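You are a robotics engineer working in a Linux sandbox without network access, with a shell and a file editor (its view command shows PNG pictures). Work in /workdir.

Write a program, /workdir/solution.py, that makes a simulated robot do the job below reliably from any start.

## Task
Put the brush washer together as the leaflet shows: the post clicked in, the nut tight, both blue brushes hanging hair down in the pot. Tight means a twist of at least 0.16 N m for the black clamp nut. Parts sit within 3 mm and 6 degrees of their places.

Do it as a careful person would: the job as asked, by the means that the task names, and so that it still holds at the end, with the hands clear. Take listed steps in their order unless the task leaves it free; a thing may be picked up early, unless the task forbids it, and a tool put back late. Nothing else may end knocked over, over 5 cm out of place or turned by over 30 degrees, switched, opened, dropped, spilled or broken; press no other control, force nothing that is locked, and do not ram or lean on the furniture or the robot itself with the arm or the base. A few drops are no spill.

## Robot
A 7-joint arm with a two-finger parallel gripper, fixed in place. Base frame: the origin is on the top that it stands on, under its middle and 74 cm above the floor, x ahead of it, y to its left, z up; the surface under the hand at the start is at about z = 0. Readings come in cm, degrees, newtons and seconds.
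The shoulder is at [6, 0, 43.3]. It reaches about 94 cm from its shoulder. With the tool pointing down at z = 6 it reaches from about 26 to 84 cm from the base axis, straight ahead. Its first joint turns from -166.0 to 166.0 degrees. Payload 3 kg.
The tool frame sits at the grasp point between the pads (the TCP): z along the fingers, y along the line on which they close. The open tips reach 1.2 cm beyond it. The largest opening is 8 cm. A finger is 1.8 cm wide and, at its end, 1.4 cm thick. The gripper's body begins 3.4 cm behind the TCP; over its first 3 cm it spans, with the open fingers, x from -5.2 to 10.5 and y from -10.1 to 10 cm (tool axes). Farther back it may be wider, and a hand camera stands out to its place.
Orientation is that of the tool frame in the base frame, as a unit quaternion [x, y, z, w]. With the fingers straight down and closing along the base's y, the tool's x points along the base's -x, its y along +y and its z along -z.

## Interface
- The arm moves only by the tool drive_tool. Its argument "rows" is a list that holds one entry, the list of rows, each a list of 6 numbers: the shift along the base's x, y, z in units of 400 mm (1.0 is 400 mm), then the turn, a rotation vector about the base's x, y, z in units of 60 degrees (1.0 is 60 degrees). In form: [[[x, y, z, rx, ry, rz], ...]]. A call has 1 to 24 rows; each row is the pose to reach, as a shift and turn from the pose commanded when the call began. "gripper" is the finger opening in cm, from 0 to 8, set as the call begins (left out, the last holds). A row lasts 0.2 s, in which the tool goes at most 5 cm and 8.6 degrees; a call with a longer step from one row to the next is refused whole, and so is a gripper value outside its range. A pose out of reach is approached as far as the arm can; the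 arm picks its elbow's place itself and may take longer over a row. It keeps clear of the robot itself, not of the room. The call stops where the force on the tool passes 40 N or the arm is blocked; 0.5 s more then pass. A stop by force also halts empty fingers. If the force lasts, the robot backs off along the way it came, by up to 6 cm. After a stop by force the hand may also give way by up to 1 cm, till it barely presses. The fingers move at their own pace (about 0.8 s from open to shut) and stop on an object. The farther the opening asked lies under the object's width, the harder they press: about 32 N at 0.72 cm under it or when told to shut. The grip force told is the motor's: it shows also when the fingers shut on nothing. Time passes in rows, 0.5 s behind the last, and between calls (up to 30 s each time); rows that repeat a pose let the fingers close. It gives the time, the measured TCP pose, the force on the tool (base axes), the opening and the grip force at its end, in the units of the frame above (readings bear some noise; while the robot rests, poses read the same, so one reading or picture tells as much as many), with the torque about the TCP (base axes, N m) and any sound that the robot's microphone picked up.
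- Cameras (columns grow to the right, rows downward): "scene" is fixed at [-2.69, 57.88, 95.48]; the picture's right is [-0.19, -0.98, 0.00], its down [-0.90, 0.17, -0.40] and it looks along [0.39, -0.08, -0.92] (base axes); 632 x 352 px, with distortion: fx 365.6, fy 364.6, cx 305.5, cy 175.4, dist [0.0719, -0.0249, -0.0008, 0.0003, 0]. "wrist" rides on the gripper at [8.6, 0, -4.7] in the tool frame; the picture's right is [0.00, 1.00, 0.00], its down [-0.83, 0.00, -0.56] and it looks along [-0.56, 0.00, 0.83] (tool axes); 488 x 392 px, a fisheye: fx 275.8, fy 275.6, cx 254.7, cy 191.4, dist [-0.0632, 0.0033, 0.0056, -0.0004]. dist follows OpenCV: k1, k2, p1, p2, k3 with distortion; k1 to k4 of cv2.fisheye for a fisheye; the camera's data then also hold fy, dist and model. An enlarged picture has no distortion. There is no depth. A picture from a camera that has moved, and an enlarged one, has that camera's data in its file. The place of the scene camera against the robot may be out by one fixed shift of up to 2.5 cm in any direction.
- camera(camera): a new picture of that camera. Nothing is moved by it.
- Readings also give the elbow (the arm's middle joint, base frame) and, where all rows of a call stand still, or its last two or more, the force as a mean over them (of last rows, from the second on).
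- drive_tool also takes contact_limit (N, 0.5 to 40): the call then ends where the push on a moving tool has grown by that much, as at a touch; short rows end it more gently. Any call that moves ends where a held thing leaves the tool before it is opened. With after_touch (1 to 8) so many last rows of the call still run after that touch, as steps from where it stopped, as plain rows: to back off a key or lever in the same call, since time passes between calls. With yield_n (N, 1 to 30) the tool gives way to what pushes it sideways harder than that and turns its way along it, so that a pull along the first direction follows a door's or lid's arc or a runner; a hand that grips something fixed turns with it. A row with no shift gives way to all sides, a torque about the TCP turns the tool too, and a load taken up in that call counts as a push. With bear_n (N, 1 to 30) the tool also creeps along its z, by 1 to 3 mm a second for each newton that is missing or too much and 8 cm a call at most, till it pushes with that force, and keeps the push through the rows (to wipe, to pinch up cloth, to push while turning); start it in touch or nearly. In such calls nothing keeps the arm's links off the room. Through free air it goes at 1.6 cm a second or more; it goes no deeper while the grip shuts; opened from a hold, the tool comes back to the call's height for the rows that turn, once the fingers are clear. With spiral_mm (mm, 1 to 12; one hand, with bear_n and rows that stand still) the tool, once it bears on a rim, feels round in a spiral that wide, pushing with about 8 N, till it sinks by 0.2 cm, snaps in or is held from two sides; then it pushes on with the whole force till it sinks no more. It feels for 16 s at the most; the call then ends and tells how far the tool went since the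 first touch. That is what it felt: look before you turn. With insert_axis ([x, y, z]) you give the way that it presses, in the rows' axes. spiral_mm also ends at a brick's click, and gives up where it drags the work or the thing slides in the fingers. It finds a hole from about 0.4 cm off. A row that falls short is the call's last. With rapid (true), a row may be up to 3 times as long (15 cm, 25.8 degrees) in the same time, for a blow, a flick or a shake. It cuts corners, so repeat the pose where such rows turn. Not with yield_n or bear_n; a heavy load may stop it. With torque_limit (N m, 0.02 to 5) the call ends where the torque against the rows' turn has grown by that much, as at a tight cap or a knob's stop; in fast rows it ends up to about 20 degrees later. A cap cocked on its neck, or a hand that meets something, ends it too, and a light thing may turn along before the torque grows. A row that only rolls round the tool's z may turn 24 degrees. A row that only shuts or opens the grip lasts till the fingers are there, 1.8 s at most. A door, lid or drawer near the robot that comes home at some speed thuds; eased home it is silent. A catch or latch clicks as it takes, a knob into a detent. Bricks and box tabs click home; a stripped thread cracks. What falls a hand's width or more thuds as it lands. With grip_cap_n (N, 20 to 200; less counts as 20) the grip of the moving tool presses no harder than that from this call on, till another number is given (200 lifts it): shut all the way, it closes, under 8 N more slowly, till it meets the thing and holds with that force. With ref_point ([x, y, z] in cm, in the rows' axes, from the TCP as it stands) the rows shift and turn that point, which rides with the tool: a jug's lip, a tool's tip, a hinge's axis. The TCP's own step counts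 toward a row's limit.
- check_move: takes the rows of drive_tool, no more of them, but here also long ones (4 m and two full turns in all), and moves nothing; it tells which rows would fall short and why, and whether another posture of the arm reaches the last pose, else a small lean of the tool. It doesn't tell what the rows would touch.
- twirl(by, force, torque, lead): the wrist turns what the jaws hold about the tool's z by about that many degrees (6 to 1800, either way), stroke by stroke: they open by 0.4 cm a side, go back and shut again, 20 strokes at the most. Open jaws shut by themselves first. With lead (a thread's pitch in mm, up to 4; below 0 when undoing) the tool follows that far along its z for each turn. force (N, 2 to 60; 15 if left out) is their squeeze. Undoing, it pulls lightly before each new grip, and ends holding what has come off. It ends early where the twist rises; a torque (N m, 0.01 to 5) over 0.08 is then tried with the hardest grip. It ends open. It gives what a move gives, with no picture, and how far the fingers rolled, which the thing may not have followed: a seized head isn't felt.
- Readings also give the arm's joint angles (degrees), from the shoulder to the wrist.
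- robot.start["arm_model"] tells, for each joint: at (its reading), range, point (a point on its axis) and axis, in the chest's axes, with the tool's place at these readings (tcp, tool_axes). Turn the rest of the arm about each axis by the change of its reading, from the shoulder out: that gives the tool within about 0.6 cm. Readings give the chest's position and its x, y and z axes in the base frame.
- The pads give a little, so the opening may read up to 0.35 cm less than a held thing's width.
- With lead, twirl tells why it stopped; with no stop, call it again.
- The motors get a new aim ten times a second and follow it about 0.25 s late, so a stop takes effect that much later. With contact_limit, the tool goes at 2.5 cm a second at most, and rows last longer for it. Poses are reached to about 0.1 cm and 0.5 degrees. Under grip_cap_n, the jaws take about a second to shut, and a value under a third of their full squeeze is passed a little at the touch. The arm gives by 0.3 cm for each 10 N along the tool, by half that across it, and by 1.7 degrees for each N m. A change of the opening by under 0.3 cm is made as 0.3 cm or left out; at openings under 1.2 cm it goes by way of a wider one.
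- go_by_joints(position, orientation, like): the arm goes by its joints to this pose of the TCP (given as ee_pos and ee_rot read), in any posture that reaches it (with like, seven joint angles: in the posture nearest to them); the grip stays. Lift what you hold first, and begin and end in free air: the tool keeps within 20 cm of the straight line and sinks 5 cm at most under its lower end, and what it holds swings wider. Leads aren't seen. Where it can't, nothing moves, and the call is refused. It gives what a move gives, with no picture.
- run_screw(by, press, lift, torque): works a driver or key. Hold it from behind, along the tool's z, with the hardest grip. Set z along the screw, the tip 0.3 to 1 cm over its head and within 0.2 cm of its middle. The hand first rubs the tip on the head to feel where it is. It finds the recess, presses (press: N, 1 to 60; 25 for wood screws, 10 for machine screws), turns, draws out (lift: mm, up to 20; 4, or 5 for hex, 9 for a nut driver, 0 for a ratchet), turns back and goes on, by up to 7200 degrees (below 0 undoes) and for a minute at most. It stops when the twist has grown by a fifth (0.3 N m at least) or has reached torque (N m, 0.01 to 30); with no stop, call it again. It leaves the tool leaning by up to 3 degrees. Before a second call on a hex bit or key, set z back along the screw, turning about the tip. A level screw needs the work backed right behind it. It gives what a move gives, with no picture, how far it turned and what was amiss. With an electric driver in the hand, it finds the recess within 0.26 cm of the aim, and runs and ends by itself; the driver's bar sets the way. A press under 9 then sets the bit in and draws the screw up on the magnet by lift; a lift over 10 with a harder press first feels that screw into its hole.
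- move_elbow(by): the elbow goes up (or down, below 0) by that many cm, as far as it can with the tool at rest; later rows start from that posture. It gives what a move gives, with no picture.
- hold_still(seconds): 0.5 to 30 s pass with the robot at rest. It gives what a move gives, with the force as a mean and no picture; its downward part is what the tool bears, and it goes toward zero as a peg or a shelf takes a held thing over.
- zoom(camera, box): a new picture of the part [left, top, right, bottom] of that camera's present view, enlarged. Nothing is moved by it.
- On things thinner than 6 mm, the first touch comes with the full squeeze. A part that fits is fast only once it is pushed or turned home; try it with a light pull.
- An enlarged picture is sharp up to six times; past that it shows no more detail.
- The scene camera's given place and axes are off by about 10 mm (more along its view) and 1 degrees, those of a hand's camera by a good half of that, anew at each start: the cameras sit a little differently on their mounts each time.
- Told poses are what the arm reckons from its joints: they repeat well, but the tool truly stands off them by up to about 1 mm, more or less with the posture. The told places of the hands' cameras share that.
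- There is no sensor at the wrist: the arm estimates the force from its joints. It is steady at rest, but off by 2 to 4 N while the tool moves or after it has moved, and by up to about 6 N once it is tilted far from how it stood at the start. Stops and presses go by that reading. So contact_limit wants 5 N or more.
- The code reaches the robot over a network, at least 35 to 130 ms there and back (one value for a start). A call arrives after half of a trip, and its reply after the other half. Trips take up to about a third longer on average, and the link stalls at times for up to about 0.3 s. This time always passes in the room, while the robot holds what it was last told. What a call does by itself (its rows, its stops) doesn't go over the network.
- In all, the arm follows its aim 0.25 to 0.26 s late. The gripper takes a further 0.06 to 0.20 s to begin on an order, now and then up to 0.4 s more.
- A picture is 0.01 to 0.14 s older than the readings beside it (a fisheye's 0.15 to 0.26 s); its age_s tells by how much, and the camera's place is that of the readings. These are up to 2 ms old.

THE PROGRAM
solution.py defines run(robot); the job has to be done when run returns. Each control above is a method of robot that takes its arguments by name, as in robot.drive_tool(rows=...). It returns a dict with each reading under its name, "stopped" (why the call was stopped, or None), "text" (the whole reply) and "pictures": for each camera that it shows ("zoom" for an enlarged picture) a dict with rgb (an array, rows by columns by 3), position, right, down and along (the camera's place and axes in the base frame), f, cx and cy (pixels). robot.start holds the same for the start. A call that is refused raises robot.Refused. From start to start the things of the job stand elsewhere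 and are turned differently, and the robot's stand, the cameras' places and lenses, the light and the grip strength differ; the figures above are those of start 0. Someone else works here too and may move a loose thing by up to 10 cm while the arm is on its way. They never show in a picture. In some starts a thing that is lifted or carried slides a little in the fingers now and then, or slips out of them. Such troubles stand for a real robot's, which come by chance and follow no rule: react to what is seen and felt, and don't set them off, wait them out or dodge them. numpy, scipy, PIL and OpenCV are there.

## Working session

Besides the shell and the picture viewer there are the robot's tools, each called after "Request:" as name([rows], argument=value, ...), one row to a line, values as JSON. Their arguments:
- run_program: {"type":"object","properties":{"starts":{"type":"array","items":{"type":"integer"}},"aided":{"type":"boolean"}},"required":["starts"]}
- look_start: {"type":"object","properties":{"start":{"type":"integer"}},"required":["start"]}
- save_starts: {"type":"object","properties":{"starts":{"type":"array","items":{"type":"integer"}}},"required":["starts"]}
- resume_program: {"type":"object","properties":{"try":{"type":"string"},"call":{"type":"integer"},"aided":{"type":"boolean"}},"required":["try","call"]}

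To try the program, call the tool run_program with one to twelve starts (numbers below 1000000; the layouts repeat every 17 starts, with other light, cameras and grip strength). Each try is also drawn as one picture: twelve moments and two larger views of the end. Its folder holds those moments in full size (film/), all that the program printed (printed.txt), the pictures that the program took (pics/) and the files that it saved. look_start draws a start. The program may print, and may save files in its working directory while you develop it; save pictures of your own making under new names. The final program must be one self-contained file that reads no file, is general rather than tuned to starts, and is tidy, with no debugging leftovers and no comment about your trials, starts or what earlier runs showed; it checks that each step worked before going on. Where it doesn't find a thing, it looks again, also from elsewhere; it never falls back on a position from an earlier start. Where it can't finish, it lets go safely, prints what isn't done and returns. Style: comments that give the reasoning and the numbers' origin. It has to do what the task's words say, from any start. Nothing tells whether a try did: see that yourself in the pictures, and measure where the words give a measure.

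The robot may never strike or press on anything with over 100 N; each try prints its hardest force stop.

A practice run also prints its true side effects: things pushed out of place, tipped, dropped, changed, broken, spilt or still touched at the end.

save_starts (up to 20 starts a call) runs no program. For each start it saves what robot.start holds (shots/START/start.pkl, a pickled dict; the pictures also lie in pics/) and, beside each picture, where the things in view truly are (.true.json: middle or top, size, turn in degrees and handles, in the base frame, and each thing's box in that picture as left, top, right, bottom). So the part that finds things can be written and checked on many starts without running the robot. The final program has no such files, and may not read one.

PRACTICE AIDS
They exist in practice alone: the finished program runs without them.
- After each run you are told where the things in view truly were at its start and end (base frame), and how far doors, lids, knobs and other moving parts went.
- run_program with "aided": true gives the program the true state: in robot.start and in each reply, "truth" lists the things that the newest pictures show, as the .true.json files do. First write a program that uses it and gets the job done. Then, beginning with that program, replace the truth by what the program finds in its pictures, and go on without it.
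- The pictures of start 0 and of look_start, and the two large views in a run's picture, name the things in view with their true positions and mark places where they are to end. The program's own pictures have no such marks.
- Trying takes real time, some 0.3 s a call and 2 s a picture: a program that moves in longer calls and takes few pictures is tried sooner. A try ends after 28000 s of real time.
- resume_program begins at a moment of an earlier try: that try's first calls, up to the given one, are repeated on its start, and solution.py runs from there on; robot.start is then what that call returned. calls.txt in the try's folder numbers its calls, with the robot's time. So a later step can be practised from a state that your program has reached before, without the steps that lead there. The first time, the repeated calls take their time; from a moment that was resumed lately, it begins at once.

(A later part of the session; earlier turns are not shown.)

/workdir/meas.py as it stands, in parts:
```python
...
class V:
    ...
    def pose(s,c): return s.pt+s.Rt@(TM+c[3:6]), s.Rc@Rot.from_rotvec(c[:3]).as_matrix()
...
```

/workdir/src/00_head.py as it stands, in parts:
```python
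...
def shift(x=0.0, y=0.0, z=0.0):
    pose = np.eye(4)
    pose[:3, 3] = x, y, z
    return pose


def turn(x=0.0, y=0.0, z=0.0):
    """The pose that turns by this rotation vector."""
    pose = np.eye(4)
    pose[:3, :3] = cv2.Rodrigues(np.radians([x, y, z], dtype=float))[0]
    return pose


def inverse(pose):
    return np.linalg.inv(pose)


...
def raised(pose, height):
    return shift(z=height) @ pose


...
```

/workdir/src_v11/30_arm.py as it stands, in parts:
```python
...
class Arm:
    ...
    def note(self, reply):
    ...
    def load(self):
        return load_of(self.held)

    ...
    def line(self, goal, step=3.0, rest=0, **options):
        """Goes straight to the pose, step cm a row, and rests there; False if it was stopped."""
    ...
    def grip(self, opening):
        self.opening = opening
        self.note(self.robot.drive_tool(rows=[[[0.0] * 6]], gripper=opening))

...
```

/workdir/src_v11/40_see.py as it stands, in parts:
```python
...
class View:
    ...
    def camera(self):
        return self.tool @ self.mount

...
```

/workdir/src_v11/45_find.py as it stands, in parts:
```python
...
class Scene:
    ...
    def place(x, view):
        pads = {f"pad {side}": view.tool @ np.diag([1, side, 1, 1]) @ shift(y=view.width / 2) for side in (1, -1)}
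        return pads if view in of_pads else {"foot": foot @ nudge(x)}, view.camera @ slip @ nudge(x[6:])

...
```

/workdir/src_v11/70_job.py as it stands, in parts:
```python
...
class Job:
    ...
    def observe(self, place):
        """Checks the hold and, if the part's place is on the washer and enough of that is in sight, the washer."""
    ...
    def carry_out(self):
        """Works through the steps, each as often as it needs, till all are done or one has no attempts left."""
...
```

```bash
cd /workdir; ls -ld --time-style=full-iso runs/049_start600 runs/050_start700 runs/050_start711 runs/051_start712 runs/051_start715 runs/051_start716 | awk '{print $7,$9}'; ls -l --time-style=full-iso runs/050_start700/solution.py runs/050_start700/film.png runs/051_start715/solution.py runs/051_start715/film.png runs/051_start716/film.png| awk '{print $7,$9}'
```

```text
20:40:36.961798772 runs/049_start600
21:03:09.573855823 runs/050_start700
21:03:05.765855663 runs/050_start711
21:29:32.593922593 runs/051_start712
21:47:24.285967795 runs/051_start715
21:26:57.633916057 runs/051_start716
00:00:00.000000000 runs/050_start700/film.png
20:46:20.083592262 runs/050_start700/solution.py
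00:00:00.000000000 runs/051_start715/film.png
21:13:09.253555399 runs/051_start715/solution.py
00:00:00.000000000 runs/051_start716/film.png
```

```bash
cd /workdir; cat > tmp/touchz.py <<'E'
import pickle,glob,numpy as np
out=[]
for d in sorted(glob.glob('/workdir/runs/0[2-4]*')):
    try: L=pickle.load(open(d+'/log.pkl','rb'))['log']
    except Exception: continue
    cur=''; S=[e[1] for e in L if e[0]=='say']
    for i,s in enumerate(S):
        if s.startswith('=='): cur=s
        if s.startswith('lower') and 'brush' in cur:
            m=[x for x in S[i+1:i+8] if x.startswith('miss')]
            out.append((d[-12:],s.split()[1],float(s.split()[2]),m[0] if m else ''))
z=np.array([o[2] for o in out]); print(len(z)); ok=z[np.abs(z)<1]; print(len(ok),np.percentile(ok,[0,2,10,25,50,75,90,98,100]).round(2))
for o in out:
    if abs(o[2])>.25 or o[1]!='True': print(o)
E
python tmp/touchz.py | head -50
cat > dev_run_cycle.py <<'E'
class Done(Exception): pass
_settle=Job.settle
def _cycle(self,name,place):
    if name!='brush 2': return _settle(self,name,place)
    how,arm,robot=HANDLING['brush'],self.arm,self.robot
    rng=np.random.default_rng(int(abs(arm.pose[0,3])*1e4))
    def goal(h): return shift(z=h)@place()@inverse(arm.held[name])
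    arm.line(goal(how.entry+1.2),1.0,rest=1,contact_limit=14); self.observe(place()); arm.aim=arm.pose
    arm.line(goal(how.entry+.3),1.0,rest=1,contact_limit=14)
    if not arm.line(goal(1.0),.15,contact_limit=7): print('not in'); raise Done
    seat=goal(0); hole=place()[:3,3]; arm.held={}
    def state(o):
        s={x['name']:np.array(x['centre']) for x in o['truth'] if x['name'].split()[-1] in('foot','hanger','pot','sieve')}
        for x in o['truth']:
            if x['name'].endswith('brush'): s['own' if np.linalg.norm(np.array(x['centre'])[:2]-hole[:2])<2 else 'other']=np.array(x['centre'])
        return s
    robot.camera(camera='scene'); o=arm.note(robot.camera(camera='wrist')) if 0 else arm.note(robot.hold_still(seconds=.5))
    ref=[state(o)]; print('watch',list(ref[0])); count=Counter(); events=[]
    def chk(tag,hang=False):
        o=arm.reply; s=state(o); count[tag]+=1
        d=max([np.linalg.norm(s[k]-ref[0][k]) for k in s if k in ref[0] and k!='own'] or [0])
        big=o['stopped'] and 'as much as was asked' not in o['stopped']
        off=hang and 'own' in ref[0] and ('own' not in s or abs(s['own'][2]-12.8)>.25)
        ref[0]=s
        if o.get('heard') or d>0.25 or big or off:
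            print('EVENT',tag,count[tag],o['clock'],o['width'],o.get('heard'),(o['stopped'] or '')[:75],round(d,2),[(x['centre'],x['tilt']) for x in o['truth'] if x['name'].split()[-1] in('brush','hanger')])
            events.append(tag)
            if off or d>1 or big or len(events)>4: raise Done
    try:
      for i in range(150):
        mode='press' if i and rng.random()<.25 else 'drop'
        at=shift(*hole); j=at@shift(*rng.uniform(-.05,.05,2))@turn(*rng.normal(0,.4,2))@inverse(at)@seat if i else seat
        arm.line(raised(j,1.0)); chk('aim')
        if mode=='press':
            arm.line(raised(j,-.6),.15,contact_limit=7); chk('press.touch')
            arm.note(robot.hold_still(seconds=3)); chk('press.rest')
        else:
            if not arm.line(raised(j,rng.uniform(.15,.4) if i else .3),.15,contact_limit=7): count['drop.touched']+=1
            chk('drop.lower')
        arm.note(robot.drive_tool(rows=[[[0.]*6]*7],gripper=3.0)); chk(mode+'.open',True)
        arm.line(seat,rest=1); chk('back',True)
        arm.grip(0); chk('regrip',True)
        arm.line(raised(seat,1.0),.35); chk('lift')
        if arm.width<1.1: print('lost',arm.width); break
    finally: print('COUNT',dict(count),'events',events)
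    raise Done
Job.settle=_cycle
def say(*a): pass
def ps(P): return ''
def run(robot):
    try: Job(robot).carry_out()
    except Done: pass
E
cat src/*.py dev_run_cycle.py > solution.py; python -m pyflakes solution.py 2>/dev/null| head
```

```text
160
153 [-0.15 -0.14 -0.05 -0.02  0.03  0.05  0.17  0.52  0.55]
('026_start203', 'True', 0.51, 'miss brush 1 0.07 0.47')
('027_start210', 'True', 0.45, 'miss brush 1 0.02 0.45')
('027_start217', 'True', 0.35, 'miss brush 2 0.22 0.59')
('028_start306', 'True', 8.74, 'miss brush 1 0.52 8.4')
('028_start306', 'True', 8.39, 'miss brush 1 0.3 8.39')
('030_start305', 'True', 0.53, 'miss brush 1 0.06 0.52')
('032_start509', 'True', 0.44, 'miss brush 1 0.01 0.45')
('044_start611', 'True', 0.49, 'miss brush 1 0.01 0.5')
('045_start611', 'True', 0.55, 'miss brush 1 0.06 0.55')
('045_start611', 'True', 8.56, '')
('045_start611', 'True', 8.56, '')
('045_start611', 'True', 8.56, '')
('045_start611', 'True', 0.26, 'miss brush 1 0.08 0.26')
('047_start611', 'True', 0.49, 'miss brush 1 0.06 0.48')
('047_start611', 'True', 8.54, 'miss brush 1 0.5 8.54')
('047_start611', 'True', 1.7, 'miss brush 1 0.16 1.7')
('048_start611', 'True', 0.54, 'miss brush 1 0.05 0.54')
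('048_start611', 'True', 0.48, 'miss brush 1 0.04 0.48')
('049_start611', 'True', 0.52, 'miss brush 1 0.05 0.52')
```

Request:
run_program(starts=[700,702,703,704,705,706,707,709,711,714,715,716], aided=true)

```text
start 700: the program ran to its end; ended at 698 s after 448 calls; force stops 0; side effects: none; picture: runs/057_start700/film.png
truly, at the start (base frame, cm): brush washer foot middle [49.6, 30.4, 0.9], turned -78.0 degrees; steel rinsing pot middle [37.9, 20.6, 3.0], turned -143.0 degrees; rinsing sieve middle [64.7, 9.4, 3.5], turned 25.0 degrees; red brush hanger middle [77.7, 44.1, 0.5], turned -125.0 degrees; blue wash brush middle [44.8, 7.5, 1.6], turned -78.0 degrees; blue wash brush middle [45.8, 2.8, 1.6], turned -78.0 degrees; square washer post middle [59.7, 40.6, 7.3], turned -147.0 degrees; black clamp nut middle [67.6, 20.5, 0.7], turned -107.0 degrees; double brush rest middle [44.7, 5.0, 0.8], turned -168.0 degrees
truly, at the end (base frame, cm): brush washer foot middle [49.5, 30.4, 0.9], turned -78.0 degrees; steel rinsing pot middle [50.1, 27.9, 4.0], turned -159.0 degrees; rinsing sieve middle [50.2, 28.0, 4.9], turned 40.0 degrees; red brush hanger middle [49.1, 31.8, 12.3], turned -78.0 degrees; blue wash brush middle [63.6, 37.3, 1.4], turned -55.0 degrees; blue wash brush middle [66.9, 25.2, 0.8], turned -70.0 degrees; square washer post middle [48.3, 35.8, 7.1], turned -167.0 degrees; black clamp nut middle [48.3, 35.8, 13.5], turned -75.0 degrees; small peg block middle [59.7, 40.7, 1.0], turned -146.0 degrees; double brush rest middle [44.7, 5.0, 0.8], turned -168.0 degrees
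watch ['brush washer foot', 'steel rinsing pot', 'rinsing sieve', 'red brush hanger', 'other', 'own']
EVENT back 4 698.2 3.06 thud, thud  18.84 [([49.1, 31.8, 12.3], 0), ([63.7, 37.5, 1.3], 93), ([66.6, 26.2, 1.3], 83)]
COUNT {'aim': 4, 'drop.lower': 3, 'drop.open': 3, 'back': 4, 'regrip': 3, 'lift': 3, 'press.touch': 1, 'press.rest': 1, 'press.open': 1} events ['back']

start 702: the program ran to its end; ended at 688 s after 424 calls; force stops 0; side effects: none; picture: runs/057_start702/film.png
truly, at the start (base frame, cm): brush washer foot middle [48.1, 22.4, 0.9], turned -139.0 degrees; steel rinsing pot middle [30.7, 17.1, 3.0], turned 61.0 degrees; rinsing sieve middle [49.5, -10.6, 3.5], turned 56.0 degrees; red brush hanger middle [64.0, 35.6, 0.5], turned -145.0 degrees; blue wash brush middle [35.7, 3.2, 1.6], turned -27.0 degrees; blue wash brush middle [39.9, 1.0, 1.6], turned -27.0 degrees; square washer post middle [39.6, 35.2, 7.3], turned -142.0 degrees; black clamp nut middle [61.5, 15.9, 0.7], turned 106.0 degrees; small peg block middle [39.6, 35.2, 1.0], turned -142.0 degrees; double brush rest middle [37.5, 1.6, 0.8], turned -118.0 degrees
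truly, at the end (base frame, cm): brush washer foot middle [48.1, 22.4, 0.9], turned -138.0 degrees; steel rinsing pot middle [46.1, 20.8, 4.0], turned 99.0 degrees; rinsing sieve middle [46.1, 20.8, 4.9], turned 122.0 degrees; red brush hanger middle [49.0, 23.1, 12.3], turned -141.0 degrees; blue wash brush middle [47.1, 19.2, 12.9], turned 38.0 degrees; blue wash brush middle [45.9, 22.6, 11.0], turned -33.0 degrees; square washer post middle [52.2, 25.9, 7.3], turned -139.0 degrees; black clamp nut middle [52.1, 25.7, 13.6], turned 165.0 degrees; small peg block middle [39.6, 35.2, 1.0], turned -142.0 degrees; double brush rest middle [37.5, 1.6, 0.8], turned -118.0 degrees; leaflet middle [87.1, 32.8, 13.3], turned -136.0 degrees
watch ['brush washer foot', 'steel rinsing pot', 'rinsing sieve', 'red brush hanger', 'other', 'own']
EVENT drop.open 2 687.8 2.98 pop  0.46 [([48.9, 23.1, 12.3], 2), ([47.1, 19.1, 12.7], 5), ([45.9, 22.5, 11.0], 3)]
COUNT {'aim': 2, 'drop.lower': 2, 'drop.open': 2, 'back': 1, 'regrip': 1, 'lift': 1} events ['drop.open']

start 703: the program ran to its end; ended at 899 s after 538 calls; force stops 0; side effects: bw brush1 is still touched; picture: runs/057_start703/film.png
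truly, at the start (base frame, cm): brush washer foot middle [20.9, 46.1, 0.9], turned 45.0 degrees; steel rinsing pot middle [37.3, 42.1, 3.0], turned -48.0 degrees; rinsing sieve middle [44.9, 53.9, 3.5], turned 90.0 degrees; red brush hanger middle [2.1, 33.9, 0.5], turned 3.0 degrees; blue wash brush middle [35.3, 69.8, 1.6], turned 97.0 degrees; blue wash brush middle [34.7, 74.5, 1.6], turned 97.0 degrees; square washer post middle [28.8, 28.2, 7.3], turned 83.0 degrees; black clamp nut middle [8.2, 50.4, 0.7], turned 105.0 degrees; small peg block middle [28.8, 28.2, 1.0], turned 83.0 degrees
truly, at the end (base frame, cm): brush washer foot middle [20.9, 46.1, 0.9], turned 44.0 degrees; steel rinsing pot middle [22.7, 47.7, 4.0], turned -31.0 degrees; rinsing sieve middle [22.5, 47.8, 4.9], turned 86.0 degrees; red brush hanger middle [20.1, 44.8, 12.3], turned 39.0 degrees; blue wash brush middle [21.8, 48.9, 12.8], turned 38.0 degrees; blue wash brush middle [24.5, 43.6, 10.7], turned 142.0 degrees; square washer post middle [16.9, 42.2, 7.1], turned 134.0 degrees; black clamp nut middle [16.9, 42.2, 13.5], turned 77.0 degrees; double brush rest middle [35.6, 72.5, 0.8], turned 8.0 degrees; leaflet middle [-16.8, 51.4, 13.3], turned 34.0 degrees
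watch ['brush washer foot', 'steel rinsing pot', 'rinsing sieve', 'red brush hanger', 'other', 'own']
EVENT drop.open 8 899.2 2.99 None  6.69 [([20.1, 44.8, 12.3], 0), ([21.8, 48.9, 12.8], 0), ([24.5, 43.6, 10.7], 16)]
COUNT {'aim': 9, 'drop.lower': 8, 'drop.open': 8, 'back': 8, 'regrip': 8, 'lift': 8, 'press.touch': 1, 'press.rest': 1, 'press.open': 1} events ['drop.open']

start 704: the program ran to its end; ended at 922 s after 583 calls; force stops 0; side effects: bw brush1 is still touched; picture: runs/057_start704/film.png
truly, at the start (base frame, cm): brush washer foot middle [71.3, 16.4, 0.9], turned -82.0 degrees; steel rinsing pot middle [55.6, 53.5, 3.0], turned 89.0 degrees; rinsing sieve middle [56.6, 18.7, 3.5], turned 159.0 degrees; red brush hanger middle [31.0, 20.4, 0.5], turned 13.0 degrees; blue wash brush middle [72.5, 35.4, 1.6], turned 97.0 degrees; blue wash brush middle [71.9, 40.1, 1.6], turned 97.0 degrees; square washer post middle [43.7, 27.2, 7.3], turned -14.0 degrees; black clamp nut middle [50.8, 35.2, 0.7], turned 153.0 degrees
truly, at the end (base frame, cm): brush washer foot middle [71.3, 16.4, 0.9], turned -82.0 degrees; steel rinsing pot middle [71.7, 13.9, 4.0], turned 66.0 degrees; rinsing sieve middle [71.7, 13.9, 4.9], turned 168.0 degrees; red brush hanger middle [71.1, 17.8, 12.3], turned -82.0 degrees; blue wash brush middle [69.7, 13.7, 12.8], turned -95.0 degrees; blue wash brush middle [73.0, 14.4, 15.7], turned -32.0 degrees; square washer post middle [70.6, 21.9, 7.1], turned 7.0 degrees; black clamp nut middle [70.6, 21.9, 13.5], turned 129.0 degrees; double brush rest middle [72.8, 38.0, 0.8], turned 7.0 degrees; small peg block middle [43.6, 27.1, 1.0], turned -14.0 degrees
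watch ['brush washer foot', 'steel rinsing pot', 'rinsing sieve', 'red brush hanger', 'own', 'other']
EVENT drop.open 17 922.0 2.94 None  2.98 [([71.1, 17.8, 12.3], 0), ([69.7, 13.7, 12.8], 0), ([73.0, 14.4, 15.7], 11)]
COUNT {'aim': 24, 'drop.lower': 17, 'drop.open': 17, 'back': 23, 'regrip': 23, 'lift': 23, 'press.touch': 7, 'press.rest': 7, 'press.open': 7} events ['drop.open']

start 705: the program ran to its end; ended at 862 s after 531 calls; force stops 0; side effects: bw sieve does not stay where it was left; picture: runs/057_start705/film.png
truly, at the start (base frame, cm): brush washer foot middle [29.3, 51.1, 0.9], turned -166.0 degrees; steel rinsing pot middle [6.4, 46.6, 3.0], turned -93.0 degrees; rinsing sieve middle [55.6, 35.0, 3.5], turned 65.0 degrees; red brush hanger middle [35.4, 73.3, 0.5], turned -106.0 degrees; blue wash brush middle [29.4, 30.0, 1.6], turned 21.0 degrees; blue wash brush middle [33.9, 31.7, 1.6], turned 21.0 degrees; square washer post middle [17.6, 66.8, 7.3], turned -83.0 degrees; black clamp nut middle [13.8, 56.4, 0.7], turned -100.0 degrees; double brush rest middle [31.9, 30.3, 0.8], turned -69.0 degrees; leaflet middle [52.6, 63.1, 13.3], turned -88.0 degrees; small peg block middle [17.6, 66.8, 1.0], turned -83.0 degrees
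truly, at the end (base frame, cm): brush washer foot middle [29.5, 51.1, 0.9], turned -166.0 degrees; steel rinsing pot middle [27.1, 50.6, 4.0], turned -107.0 degrees; rinsing sieve middle [27.1, 50.9, 4.9], turned 95.0 degrees; red brush hanger middle [30.8, 51.5, 12.3], turned -166.0 degrees; blue wash brush middle [26.7, 49.7, 12.8], turned -175.0 degrees; blue wash brush middle [-10.3, 58.6, 0.7], turned 84.0 degrees; square washer post middle [34.8, 52.5, 7.1], turned -76.0 degrees; black clamp nut middle [34.8, 52.5, 13.5], turned -65.0 degrees; double brush rest middle [31.9, 30.3, 0.8], turned -69.0 degrees; small peg block middle [17.6, 66.8, 1.0], turned -83.0 degrees; leaflet middle [52.6, 63.1, 13.3], turned -88.0 degrees
watch ['brush washer foot', 'steel rinsing pot', 'rinsing sieve', 'red brush hanger', 'own', 'other']
EVENT drop.open 15 862.1 2.96 thud, thud, thud  39.06 [([30.8, 51.6, 12.3], 0), ([26.7, 49.8, 12.8], 0), ([-10.3, 58.4, 0.8], 92)]
COUNT {'aim': 17, 'drop.lower': 15, 'drop.open': 15, 'back': 16, 'regrip': 16, 'lift': 16, 'press.touch': 2, 'press.rest': 2, 'press.open': 2} events ['drop.open']

start 706: the program ran to its end; ended at 1943 s after 1051 calls; force stops 0; side effects: none; picture: runs/057_start706/film.png
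truly, at the start (base frame, cm): brush washer foot middle [49.2, 23.9, 0.9], turned -7.0 degrees; steel rinsing pot middle [64.1, 4.7, 3.0], turned -165.0 degrees; rinsing sieve middle [81.9, 7.0, 3.5], turned -5.0 degrees; red brush hanger middle [18.8, 24.4, 0.5], turned -32.0 degrees; blue wash brush middle [66.5, 36.1, 1.6], turned 69.0 degrees; blue wash brush middle [68.2, 40.5, 1.6], turned 69.0 degrees; square washer post middle [32.9, 19.4, 7.3], turned -21.0 degrees; black clamp nut middle [34.5, 11.1, 0.7], turned -174.0 degrees; small peg block middle [32.9, 19.4, 1.0], turned -21.0 degrees; leaflet middle [22.4, 46.8, 13.3], turned -1.0 degrees; double brush rest middle [67.9, 38.1, 0.8], turned -21.0 degrees
truly, at the end (base frame, cm): brush washer foot middle [49.2, 23.9, 0.9], turned -7.0 degrees; steel rinsing pot middle [51.7, 23.6, 4.0], turned -142.0 degrees; rinsing sieve middle [51.6, 23.7, 4.9], turned 19.0 degrees; red brush hanger middle [47.8, 24.1, 11.8], turned -7.0 degrees; blue wash brush middle [66.5, 36.1, 1.6], turned 69.0 degrees; blue wash brush middle [68.2, 40.5, 1.6], turned 69.0 degrees; square washer post middle [43.8, 24.6, 7.1], turned -7.0 degrees; black clamp nut middle [45.5, 24.3, 13.3], turned 8.0 degrees; small peg block middle [32.9, 19.4, 1.0], turned -21.0 degrees; double brush rest middle [67.9, 38.1, 0.8], turned -21.0 degrees; leaflet middle [22.4, 46.8, 13.3], turned -1.0 degrees
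Setback: the nut could not be turned (the grip shut on nothing).
Setback: the nut was not found.
Setback: the nut was not found.
Setback: the nut was not found.
Setback: the nut was not found.
Setback: the nut was not found.
Setback: the nut was not found.
Setback: the nut can't be gripped where it is.
Setback: the nut can't be gripped where it is.
Setback: the nut can't be gripped where it is.

start 707: the program ran to its end; ended at 919 s after 565 calls; force stops 0; side effects: bw brush1 is still touched; bw brush0 does not stay where it was left; bw arm does not stay where it was left; picture: runs/057_start707/film.png
truly, at the start (base frame, cm): brush washer foot middle [20.4, 47.3, 0.9], turned 162.0 degrees; steel rinsing pot middle [7.1, 31.8, 3.0], turned -73.0 degrees; rinsing sieve middle [41.7, 32.3, 3.5], turned -136.0 degrees; red brush hanger middle [5.3, 76.0, 0.5], turned -63.0 degrees; blue wash brush middle [24.4, 27.8, 1.6], turned -24.0 degrees; blue wash brush middle [28.8, 25.9, 1.6], turned -24.0 degrees; square washer post middle [3.0, 62.4, 7.3], turned -117.0 degrees; black clamp nut middle [16.3, 61.1, 0.7], turned -178.0 degrees; double brush rest middle [26.3, 26.3, 0.8], turned -114.0 degrees; small peg block middle [3.0, 62.4, 1.0], turned -117.0 degrees
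truly, at the end (base frame, cm): brush washer foot middle [20.3, 47.2, 0.9], turned 161.0 degrees; steel rinsing pot middle [17.9, 47.9, 4.0], turned -86.0 degrees; rinsing sieve middle [17.8, 47.7, 4.9], turned -54.0 degrees; red brush hanger middle [21.6, 46.6, 12.4], turned 161.0 degrees; blue wash brush middle [18.7, 49.7, 13.2], turned -123.0 degrees; blue wash brush middle [18.0, 46.0, 12.9], turned 159.0 degrees; square washer post middle [25.5, 45.4, 7.1], turned -109.0 degrees; black clamp nut middle [25.5, 45.4, 13.5], turned -101.0 degrees; small peg block middle [3.0, 62.3, 1.0], turned -116.0 degrees; double brush rest middle [26.3, 26.3, 0.8], turned -114.0 degrees; leaflet middle [42.2, 80.3, 13.3], turned -99.0 degrees
Setback: the post slipped out of the fingers.
watch ['brush washer foot', 'steel rinsing pot', 'rinsing sieve', 'red brush hanger', 'other', 'own']
EVENT drop.open 4 898.5 3.0 None  0.3 [([21.8, 46.9, 12.3], 0), ([18.7, 50.2, 12.8], 0), ([17.3, 46.4, 12.8], 0)]
EVENT drop.open 5 906.6 3.0 None  0.32 [([21.8, 47.0, 12.3], 0), ([18.8, 50.2, 12.8], 0), ([17.4, 46.5, 12.8], 0)]
EVENT drop.open 6 914.5 2.98 thud  0.77 [([21.6, 46.7, 12.3], 0), ([18.6, 49.9, 13.5], 5), ([18.4, 46.2, 12.8], 0)]
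EVENT back 6 915.5 2.98 None  0.73 [([21.6, 46.6, 12.3], 0), ([18.5, 49.7, 12.8], 3), ([18.4, 46.0, 12.8], 1)]
EVENT aim 7 918.7 1.38 None  0.41 [([21.6, 46.6, 12.3], 1), ([18.5, 49.7, 13.4], 0), ([18.0, 46.0, 12.9], 6)]
COUNT {'aim': 7, 'drop.lower': 6, 'drop.open': 6, 'back': 6, 'regrip': 6, 'lift': 6} events ['drop.open', 'drop.open', 'drop.open', 'back', 'aim']

start 709: the program ran to its end; ended at 876 s after 547 calls; force stops 0; side effects: bw brush0 is still touched; picture: runs/057_start709/film.png
truly, at the start (base frame, cm): brush washer foot middle [52.6, 17.7, 0.9], turned -96.0 degrees; steel rinsing pot middle [54.5, 35.8, 3.0], turned -170.0 degrees; rinsing sieve middle [79.7, 0.4, 3.5], turned -68.0 degrees; red brush hanger middle [28.7, -0.5, 0.5], turned -8.0 degrees; blue wash brush middle [81.6, 15.8, 1.6], turned 74.0 degrees; blue wash brush middle [83.0, 20.5, 1.6], turned 74.0 degrees; square washer post middle [42.0, 1.1, 7.3], turned -13.0 degrees; black clamp nut middle [31.6, 11.5, 0.7], turned 126.0 degrees; small peg block middle [42.0, 1.1, 1.0], turned -13.0 degrees
truly, at the end (base frame, cm): brush washer foot middle [52.6, 17.7, 0.9], turned -96.0 degrees; steel rinsing pot middle [52.4, 15.3, 4.0], turned 153.0 degrees; rinsing sieve middle [52.4, 15.2, 4.9], turned -44.0 degrees; red brush hanger middle [52.7, 19.2, 12.3], turned -96.0 degrees; blue wash brush middle [50.5, 15.6, 21.2], turned 82.0 degrees; blue wash brush middle [54.2, 15.1, 12.8], turned 99.0 degrees; square washer post middle [53.2, 23.2, 7.1], turned -6.0 degrees; black clamp nut middle [53.2, 23.2, 13.5], turned 18.0 degrees; small peg block middle [42.0, 1.1, 1.0], turned -13.0 degrees; leaflet middle [25.2, 41.0, 13.3], turned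 -11.0 degrees; double brush rest middle [83.2, 17.4, 0.8], turned -17.0 degrees
Setback: the brush 1 can't be brought to its place as it is held.
Setback: the brush 1 can't be brought to its place as it is held.
Setback: the brush 1 can't be brought to its place as it is held.
Setback: the brush 2 has moved.
not in

start 711: the program ran to its end; ended at 1073 s after 693 calls; force stops 1, the hardest at 161 N; side effects: bw brush1 is still touched; bw brush1 does not stay where it was left; picture: runs/057_start711/film.png
truly, at the start (base frame, cm): brush washer foot middle [46.8, -25.2, 0.9], turned -159.0 degrees; steel rinsing pot middle [28.2, -10.7, 3.0], turned -41.0 degrees; rinsing sieve middle [24.8, -24.6, 3.5], turned 159.0 degrees; red brush hanger middle [74.6, -21.8, 0.5], turned -155.0 degrees; blue wash brush middle [20.4, -34.6, 1.6], turned -75.0 degrees; blue wash brush middle [21.7, -39.2, 1.6], turned -75.0 degrees; square washer post middle [50.0, -9.2, 7.3], turned 161.0 degrees; black clamp nut middle [61.1, -35.7, 0.7], turned -71.0 degrees; small peg block middle [50.0, -9.2, 1.0], turned 161.0 degrees; double brush rest middle [20.5, -37.0, 0.8], turned -165.0 degrees; leaflet middle [68.2, -52.2, 13.3], turned -170.0 degrees
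truly, at the end (base frame, cm): brush washer foot middle [47.3, -25.0, 0.9], turned -159.0 degrees; steel rinsing pot middle [44.8, -25.9, 4.0], turned 2.0 degrees; rinsing sieve middle [44.6, -25.9, 4.9], turned -172.0 degrees; red brush hanger middle [48.6, -24.3, 12.3], turned -162.0 degrees; blue wash brush middle [43.4, -23.7, 12.8], turned -60.0 degrees; blue wash brush middle [46.6, -21.4, 13.0], turned -54.0 degrees; square washer post middle [52.4, -23.1, 7.1], turned 110.0 degrees; black clamp nut middle [52.4, -23.1, 13.5], turned -52.0 degrees; small peg block middle [50.0, -9.2, 1.0], turned 161.0 degrees; double brush rest middle [20.5, -37.0, 0.8], turned -165.0 degrees; leaflet middle [68.2, -52.2, 13.3], turned -170.0 degrees
watch ['brush washer foot', 'steel rinsing pot', 'rinsing sieve', 'red brush hanger', 'own', 'other']
EVENT drop.open 29 1073.3 6.13 None stopped in row 1: the force on the tool passed its limit at 161 N (the read 6.5 [([48.6, -24.3, 12.3], 0), ([43.4, -23.6, 12.8], 0), ([46.8, -21.4, 13.0], 110)]
COUNT {'aim': 40, 'drop.lower': 29, 'drop.open': 29, 'back': 39, 'regrip': 39, 'lift': 39, 'press.touch': 11, 'press.rest': 11, 'press.open': 11} events ['drop.open']

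start 714: the program ran to its end; ended at 815 s after 476 calls; force stops 0; side effects: bw brush0 does not stay where it was left; picture: runs/057_start714/film.png
truly, at the start (base frame, cm): brush washer foot middle [25.0, 48.1, 0.9], turned 15.0 degrees; steel rinsing pot middle [23.1, 23.0, 3.0], turned -81.0 degrees; rinsing sieve middle [52.4, 37.2, 3.5], turned -28.0 degrees; red brush hanger middle [29.5, 77.6, 0.5], turned -120.0 degrees; blue wash brush middle [39.3, 23.1, 1.6], turned 7.0 degrees; blue wash brush middle [44.0, 23.7, 1.6], turned 7.0 degrees; square washer post middle [25.1, 62.0, 7.3], turned -62.0 degrees; black clamp nut middle [39.4, 71.6, 0.7], turned -122.0 degrees; small peg block middle [25.1, 62.0, 1.0], turned -62.0 degrees
truly, at the end (base frame, cm): brush washer foot middle [24.7, 48.2, 0.9], turned 16.0 degrees; steel rinsing pot middle [25.6, 44.9, 4.8], turned 31.0 degrees; rinsing sieve middle [25.6, 44.9, 5.7], turned 1.0 degrees; red brush hanger middle [23.9, 47.5, 12.2], turned 13.0 degrees; blue wash brush middle [27.3, 50.4, 12.6], turned -51.0 degrees; blue wash brush middle [27.4, 47.7, 12.6], turned 101.0 degrees; square washer post middle [19.7, 46.6, 7.3], turned -74.0 degrees; black clamp nut middle [20.1, 46.6, 13.6], turned -136.0 degrees; small peg block middle [25.1, 62.0, 1.0], turned -62.0 degrees; double brush rest middle [41.7, 22.8, 0.8], turned -83.0 degrees; leaflet middle [55.1, 71.1, 13.3], turned -88.0 degrees
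watch ['brush washer foot', 'steel rinsing pot', 'rinsing sieve', 'red brush hanger', 'other', 'own']
EVENT drop.open 4 814.8 2.97 pop, thud, thud  4.37 [([23.9, 47.5, 12.2], 4), ([27.3, 50.3, 12.5], 1), ([27.4, 47.7, 12.5], 6)]
COUNT {'aim': 6, 'drop.lower': 4, 'drop.open': 4, 'back': 5, 'regrip': 5, 'lift': 5, 'press.touch': 2, 'press.rest': 2, 'press.open': 2} events ['drop.open']

start 715: the program ran to its end; ended at 813 s after 521 calls; force stops 0; side effects: bw brush1 is still touched; picture: runs/057_start715/film.png
truly, at the start (base frame, cm): brush washer foot middle [19.8, 51.2, 0.9], turned -47.0 degrees; steel rinsing pot middle [21.5, 33.5, 3.0], turned -10.0 degrees; rinsing sieve middle [26.9, 22.1, 3.5], turned -123.0 degrees; red brush hanger middle [14.8, 79.9, 0.5], turned -98.0 degrees; blue wash brush middle [36.8, 27.8, 1.6], turned 0.0 degrees; blue wash brush middle [41.6, 27.9, 1.6], turned 0.0 degrees; square washer post middle [23.2, 68.0, 7.3], turned -117.0 degrees; black clamp nut middle [31.9, 69.7, 0.7], turned 61.0 degrees; small peg block middle [23.2, 68.0, 1.0], turned -117.0 degrees; double brush rest middle [39.2, 27.2, 0.8], turned -90.0 degrees
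truly, at the end (base frame, cm): brush washer foot middle [19.9, 51.4, 0.9], turned -48.0 degrees; steel rinsing pot middle [21.5, 49.5, 4.0], turned 3.0 degrees; rinsing sieve middle [21.6, 49.4, 4.9], turned -105.0 degrees; red brush hanger middle [18.9, 52.4, 12.3], turned -48.0 degrees; blue wash brush middle [28.6, 64.8, 7.1], turned -30.0 degrees; blue wash brush middle [19.9, 48.0, 13.0], turned -17.0 degrees; square washer post middle [16.2, 55.4, 7.1], turned -138.0 degrees; black clamp nut middle [16.2, 55.4, 13.5], turned 94.0 degrees; small peg block middle [23.2, 68.0, 1.0], turned -117.0 degrees; leaflet middle [54.6, 66.7, 13.3], turned -88.0 degrees
watch ['brush washer foot', 'steel rinsing pot', 'rinsing sieve', 'red brush hanger', 'other', 'own']
EVENT drop.open 12 802.7 2.97 None  0.41 [([18.6, 52.0, 12.3], 0), ([22.7, 50.3, 12.8], 0), ([19.6, 47.8, 12.8], 1)]
EVENT regrip 16 813.2 1.29 thud  14.31 [([18.9, 52.4, 12.3], 0), ([27.5, 62.9, 8.0], 120), ([19.9, 48.0, 13.0], 1)]
COUNT {'aim': 16, 'drop.lower': 13, 'drop.open': 13, 'back': 16, 'regrip': 16, 'lift': 15, 'press.touch': 3, 'press.rest': 3, 'press.open': 3} events ['drop.open', 'regrip']

start 716: the program ran to its end; ended at 867 s after 551 calls; force stops 1, the hardest at 184 N; side effects: none; picture: runs/057_start716/film.png
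truly, at the start (base frame, cm): brush washer foot middle [19.4, 47.7, 0.9], turned 38.0 degrees; steel rinsing pot middle [38.8, 45.3, 3.0], turned 27.0 degrees; rinsing sieve middle [44.6, 73.1, 3.5], turned 58.0 degrees; red brush hanger middle [-11.5, 36.5, 0.5], turned 20.0 degrees; blue wash brush middle [18.7, 65.6, 1.6], turned 115.0 degrees; blue wash brush middle [16.7, 70.0, 1.6], turned 115.0 degrees; square washer post middle [10.3, 36.0, 7.3], turned 16.0 degrees; black clamp nut middle [12.2, 54.1, 0.7], turned -77.0 degrees
truly, at the end (base frame, cm): brush washer foot middle [18.3, 45.2, 0.9], turned 60.0 degrees; steel rinsing pot middle [21.7, 45.8, 4.8], turned 29.0 degrees; rinsing sieve middle [21.6, 46.0, 5.7], turned 160.0 degrees; red brush hanger middle [17.9, 43.8, 12.3], turned 55.0 degrees; blue wash brush middle [18.5, 48.2, 13.0], turned -123.0 degrees; blue wash brush middle [22.8, 45.7, 12.8], turned 72.0 degrees; square washer post middle [15.6, 40.5, 7.1], turned 60.0 degrees; black clamp nut middle [15.6, 40.5, 13.5], turned -13.0 degrees; small peg block middle [9.6, 34.9, 1.0], turned 16.0 degrees; double brush rest middle [18.2, 68.1, 0.8], turned 25.0 degrees; leaflet middle [-15.6, 57.9, 13.3], turned 43.0 degrees
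watch ['brush washer foot', 'steel rinsing pot', 'rinsing sieve', 'red brush hanger', 'other', 'own']
EVENT drop.open 16 866.7 6.86 thud stopped in row 4: the force on the tool passed its limit at 184 N (the read 3.61 [([17.9, 43.8, 12.3], 0), ([18.4, 48.2, 12.8], 7), ([22.8, 45.7, 12.8], 2)]
COUNT {'aim': 21, 'drop.lower': 16, 'drop.open': 16, 'back': 20, 'regrip': 20, 'lift': 20, 'press.touch': 5, 'press.rest': 5, 'press.open': 5} events ['drop.open']
```

```bash
cd /workdir; cp tmp/solution_clean_v11.py solution.py; grep -n twirl runs/057_start706/calls.txt; n=$(grep -n twirl runs/057_start706/calls.txt | head -1 | cut -d: -f1); sed -n $((n-60)),$((n+12))p runs/057_start706/calls.txt | tr '\n' ';'; echo; ls runs/057_start706/pics | grep png | awk -F_ -v n=$n '$1>=n-70 && $1<=n+70' | tr '\n' ' '
```

```text
280:280 370.1 s twirl
220 286.2 s camera;221 286.3 s zoom;222 287.5 s drive_tool;223 289.8 s drive_tool;224 295.2 s drive_tool;225 296.5 s drive_tool;226 297.6 s hold_still;227 297.6 s camera;228 297.6 s zoom;229 299.1 s drive_tool;230 300.8 s drive_tool;231 302.5 s go_by_joints;232 304.1 s go_by_joints;233 305.1 s hold_still;234 305.1 s camera;235 305.2 s zoom;236 307.5 s go_by_joints;237 309.6 s go_by_joints;238 310.6 s hold_still;239 310.7 s camera;240 310.7 s zoom;241 312.9 s go_by_joints;242 314.0 s hold_still;243 314.0 s camera;244 314.1 s zoom;245 316.7 s drive_tool;246 318.4 s go_by_joints;247 319.7 s go_by_joints;248 321.1 s go_by_joints;249 322.1 s hold_still;250 322.1 s camera;251 322.2 s zoom;252 324.7 s drive_tool;253 327.7 s drive_tool;254 328.7 s hold_still;255 328.7 s camera;256 328.8 s zoom;257 330.9 s drive_tool;258 332.0 s drive_tool;259 333.1 s hold_still;260 333.1 s camera;261 333.2 s zoom;262 334.9 s drive_tool;263 336.0 s hold_still;264 336.0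 s camera;265 336.1 s zoom;266 337.8 s go_by_joints;267 338.9 s go_by_joints;268 340.0 s go_by_joints;269 341.1 s hold_still;270 341.1 s camera;271 341.2 s zoom;272 341.2 s zoom;273 342.8 s drive_tool;274 343.8 s hold_still;275 343.9 s camera;276 343.9 s zoom;277 344.0 s zoom;278 345.2 s drive_tool;279 346.9 s drive_tool;280 370.1 s twirl;281 371.4 s drive_tool;282 373.4 s drive_tool;283 374.9 s go_by_joints;284 376.3 s go_by_joints;285 377.4 s drive_tool;286 378.5 s hold_still;287 378.5 s camera;288 379.9 s go_by_joints;289 381.0 s hold_still;290 381.0 s camera;291 382.9 s go_by_joints;292 384.0 s hold_still;
211_wrist.png 212_zoom.png 218_wrist.png 219_zoom.png 224_wrist.png 225_zoom.png 229_wrist.png 230_zoom.png 233_wrist.png 234_zoom.png 240_wrist.png 241_zoom.png 242_zoom.png 245_wrist.png 246_zoom.png 249_wrist.png 250_zoom.png 257_wrist.png 258_zoom.png 264_wrist.png 265_zoom.png 269_wrist.png 270_zoom.png 274_wrist.png 275_zoom.png 281_wrist.png 282_zoom.png 287_wrist.png 288_zoom.png 292_wrist.png 293_zoom.png 296_wrist.png 297_zoom.png 302_wrist.png 303_zoom.png 304_zoom.png 307_wrist.png 308_zoom.png 309_zoom.png 321_wrist.png 324_wrist.png 327_wrist.png 330_wrist.png 333_wrist.png 337_wrist.png 340_wrist.png 344_wrist.png 350_wrist.png 
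```

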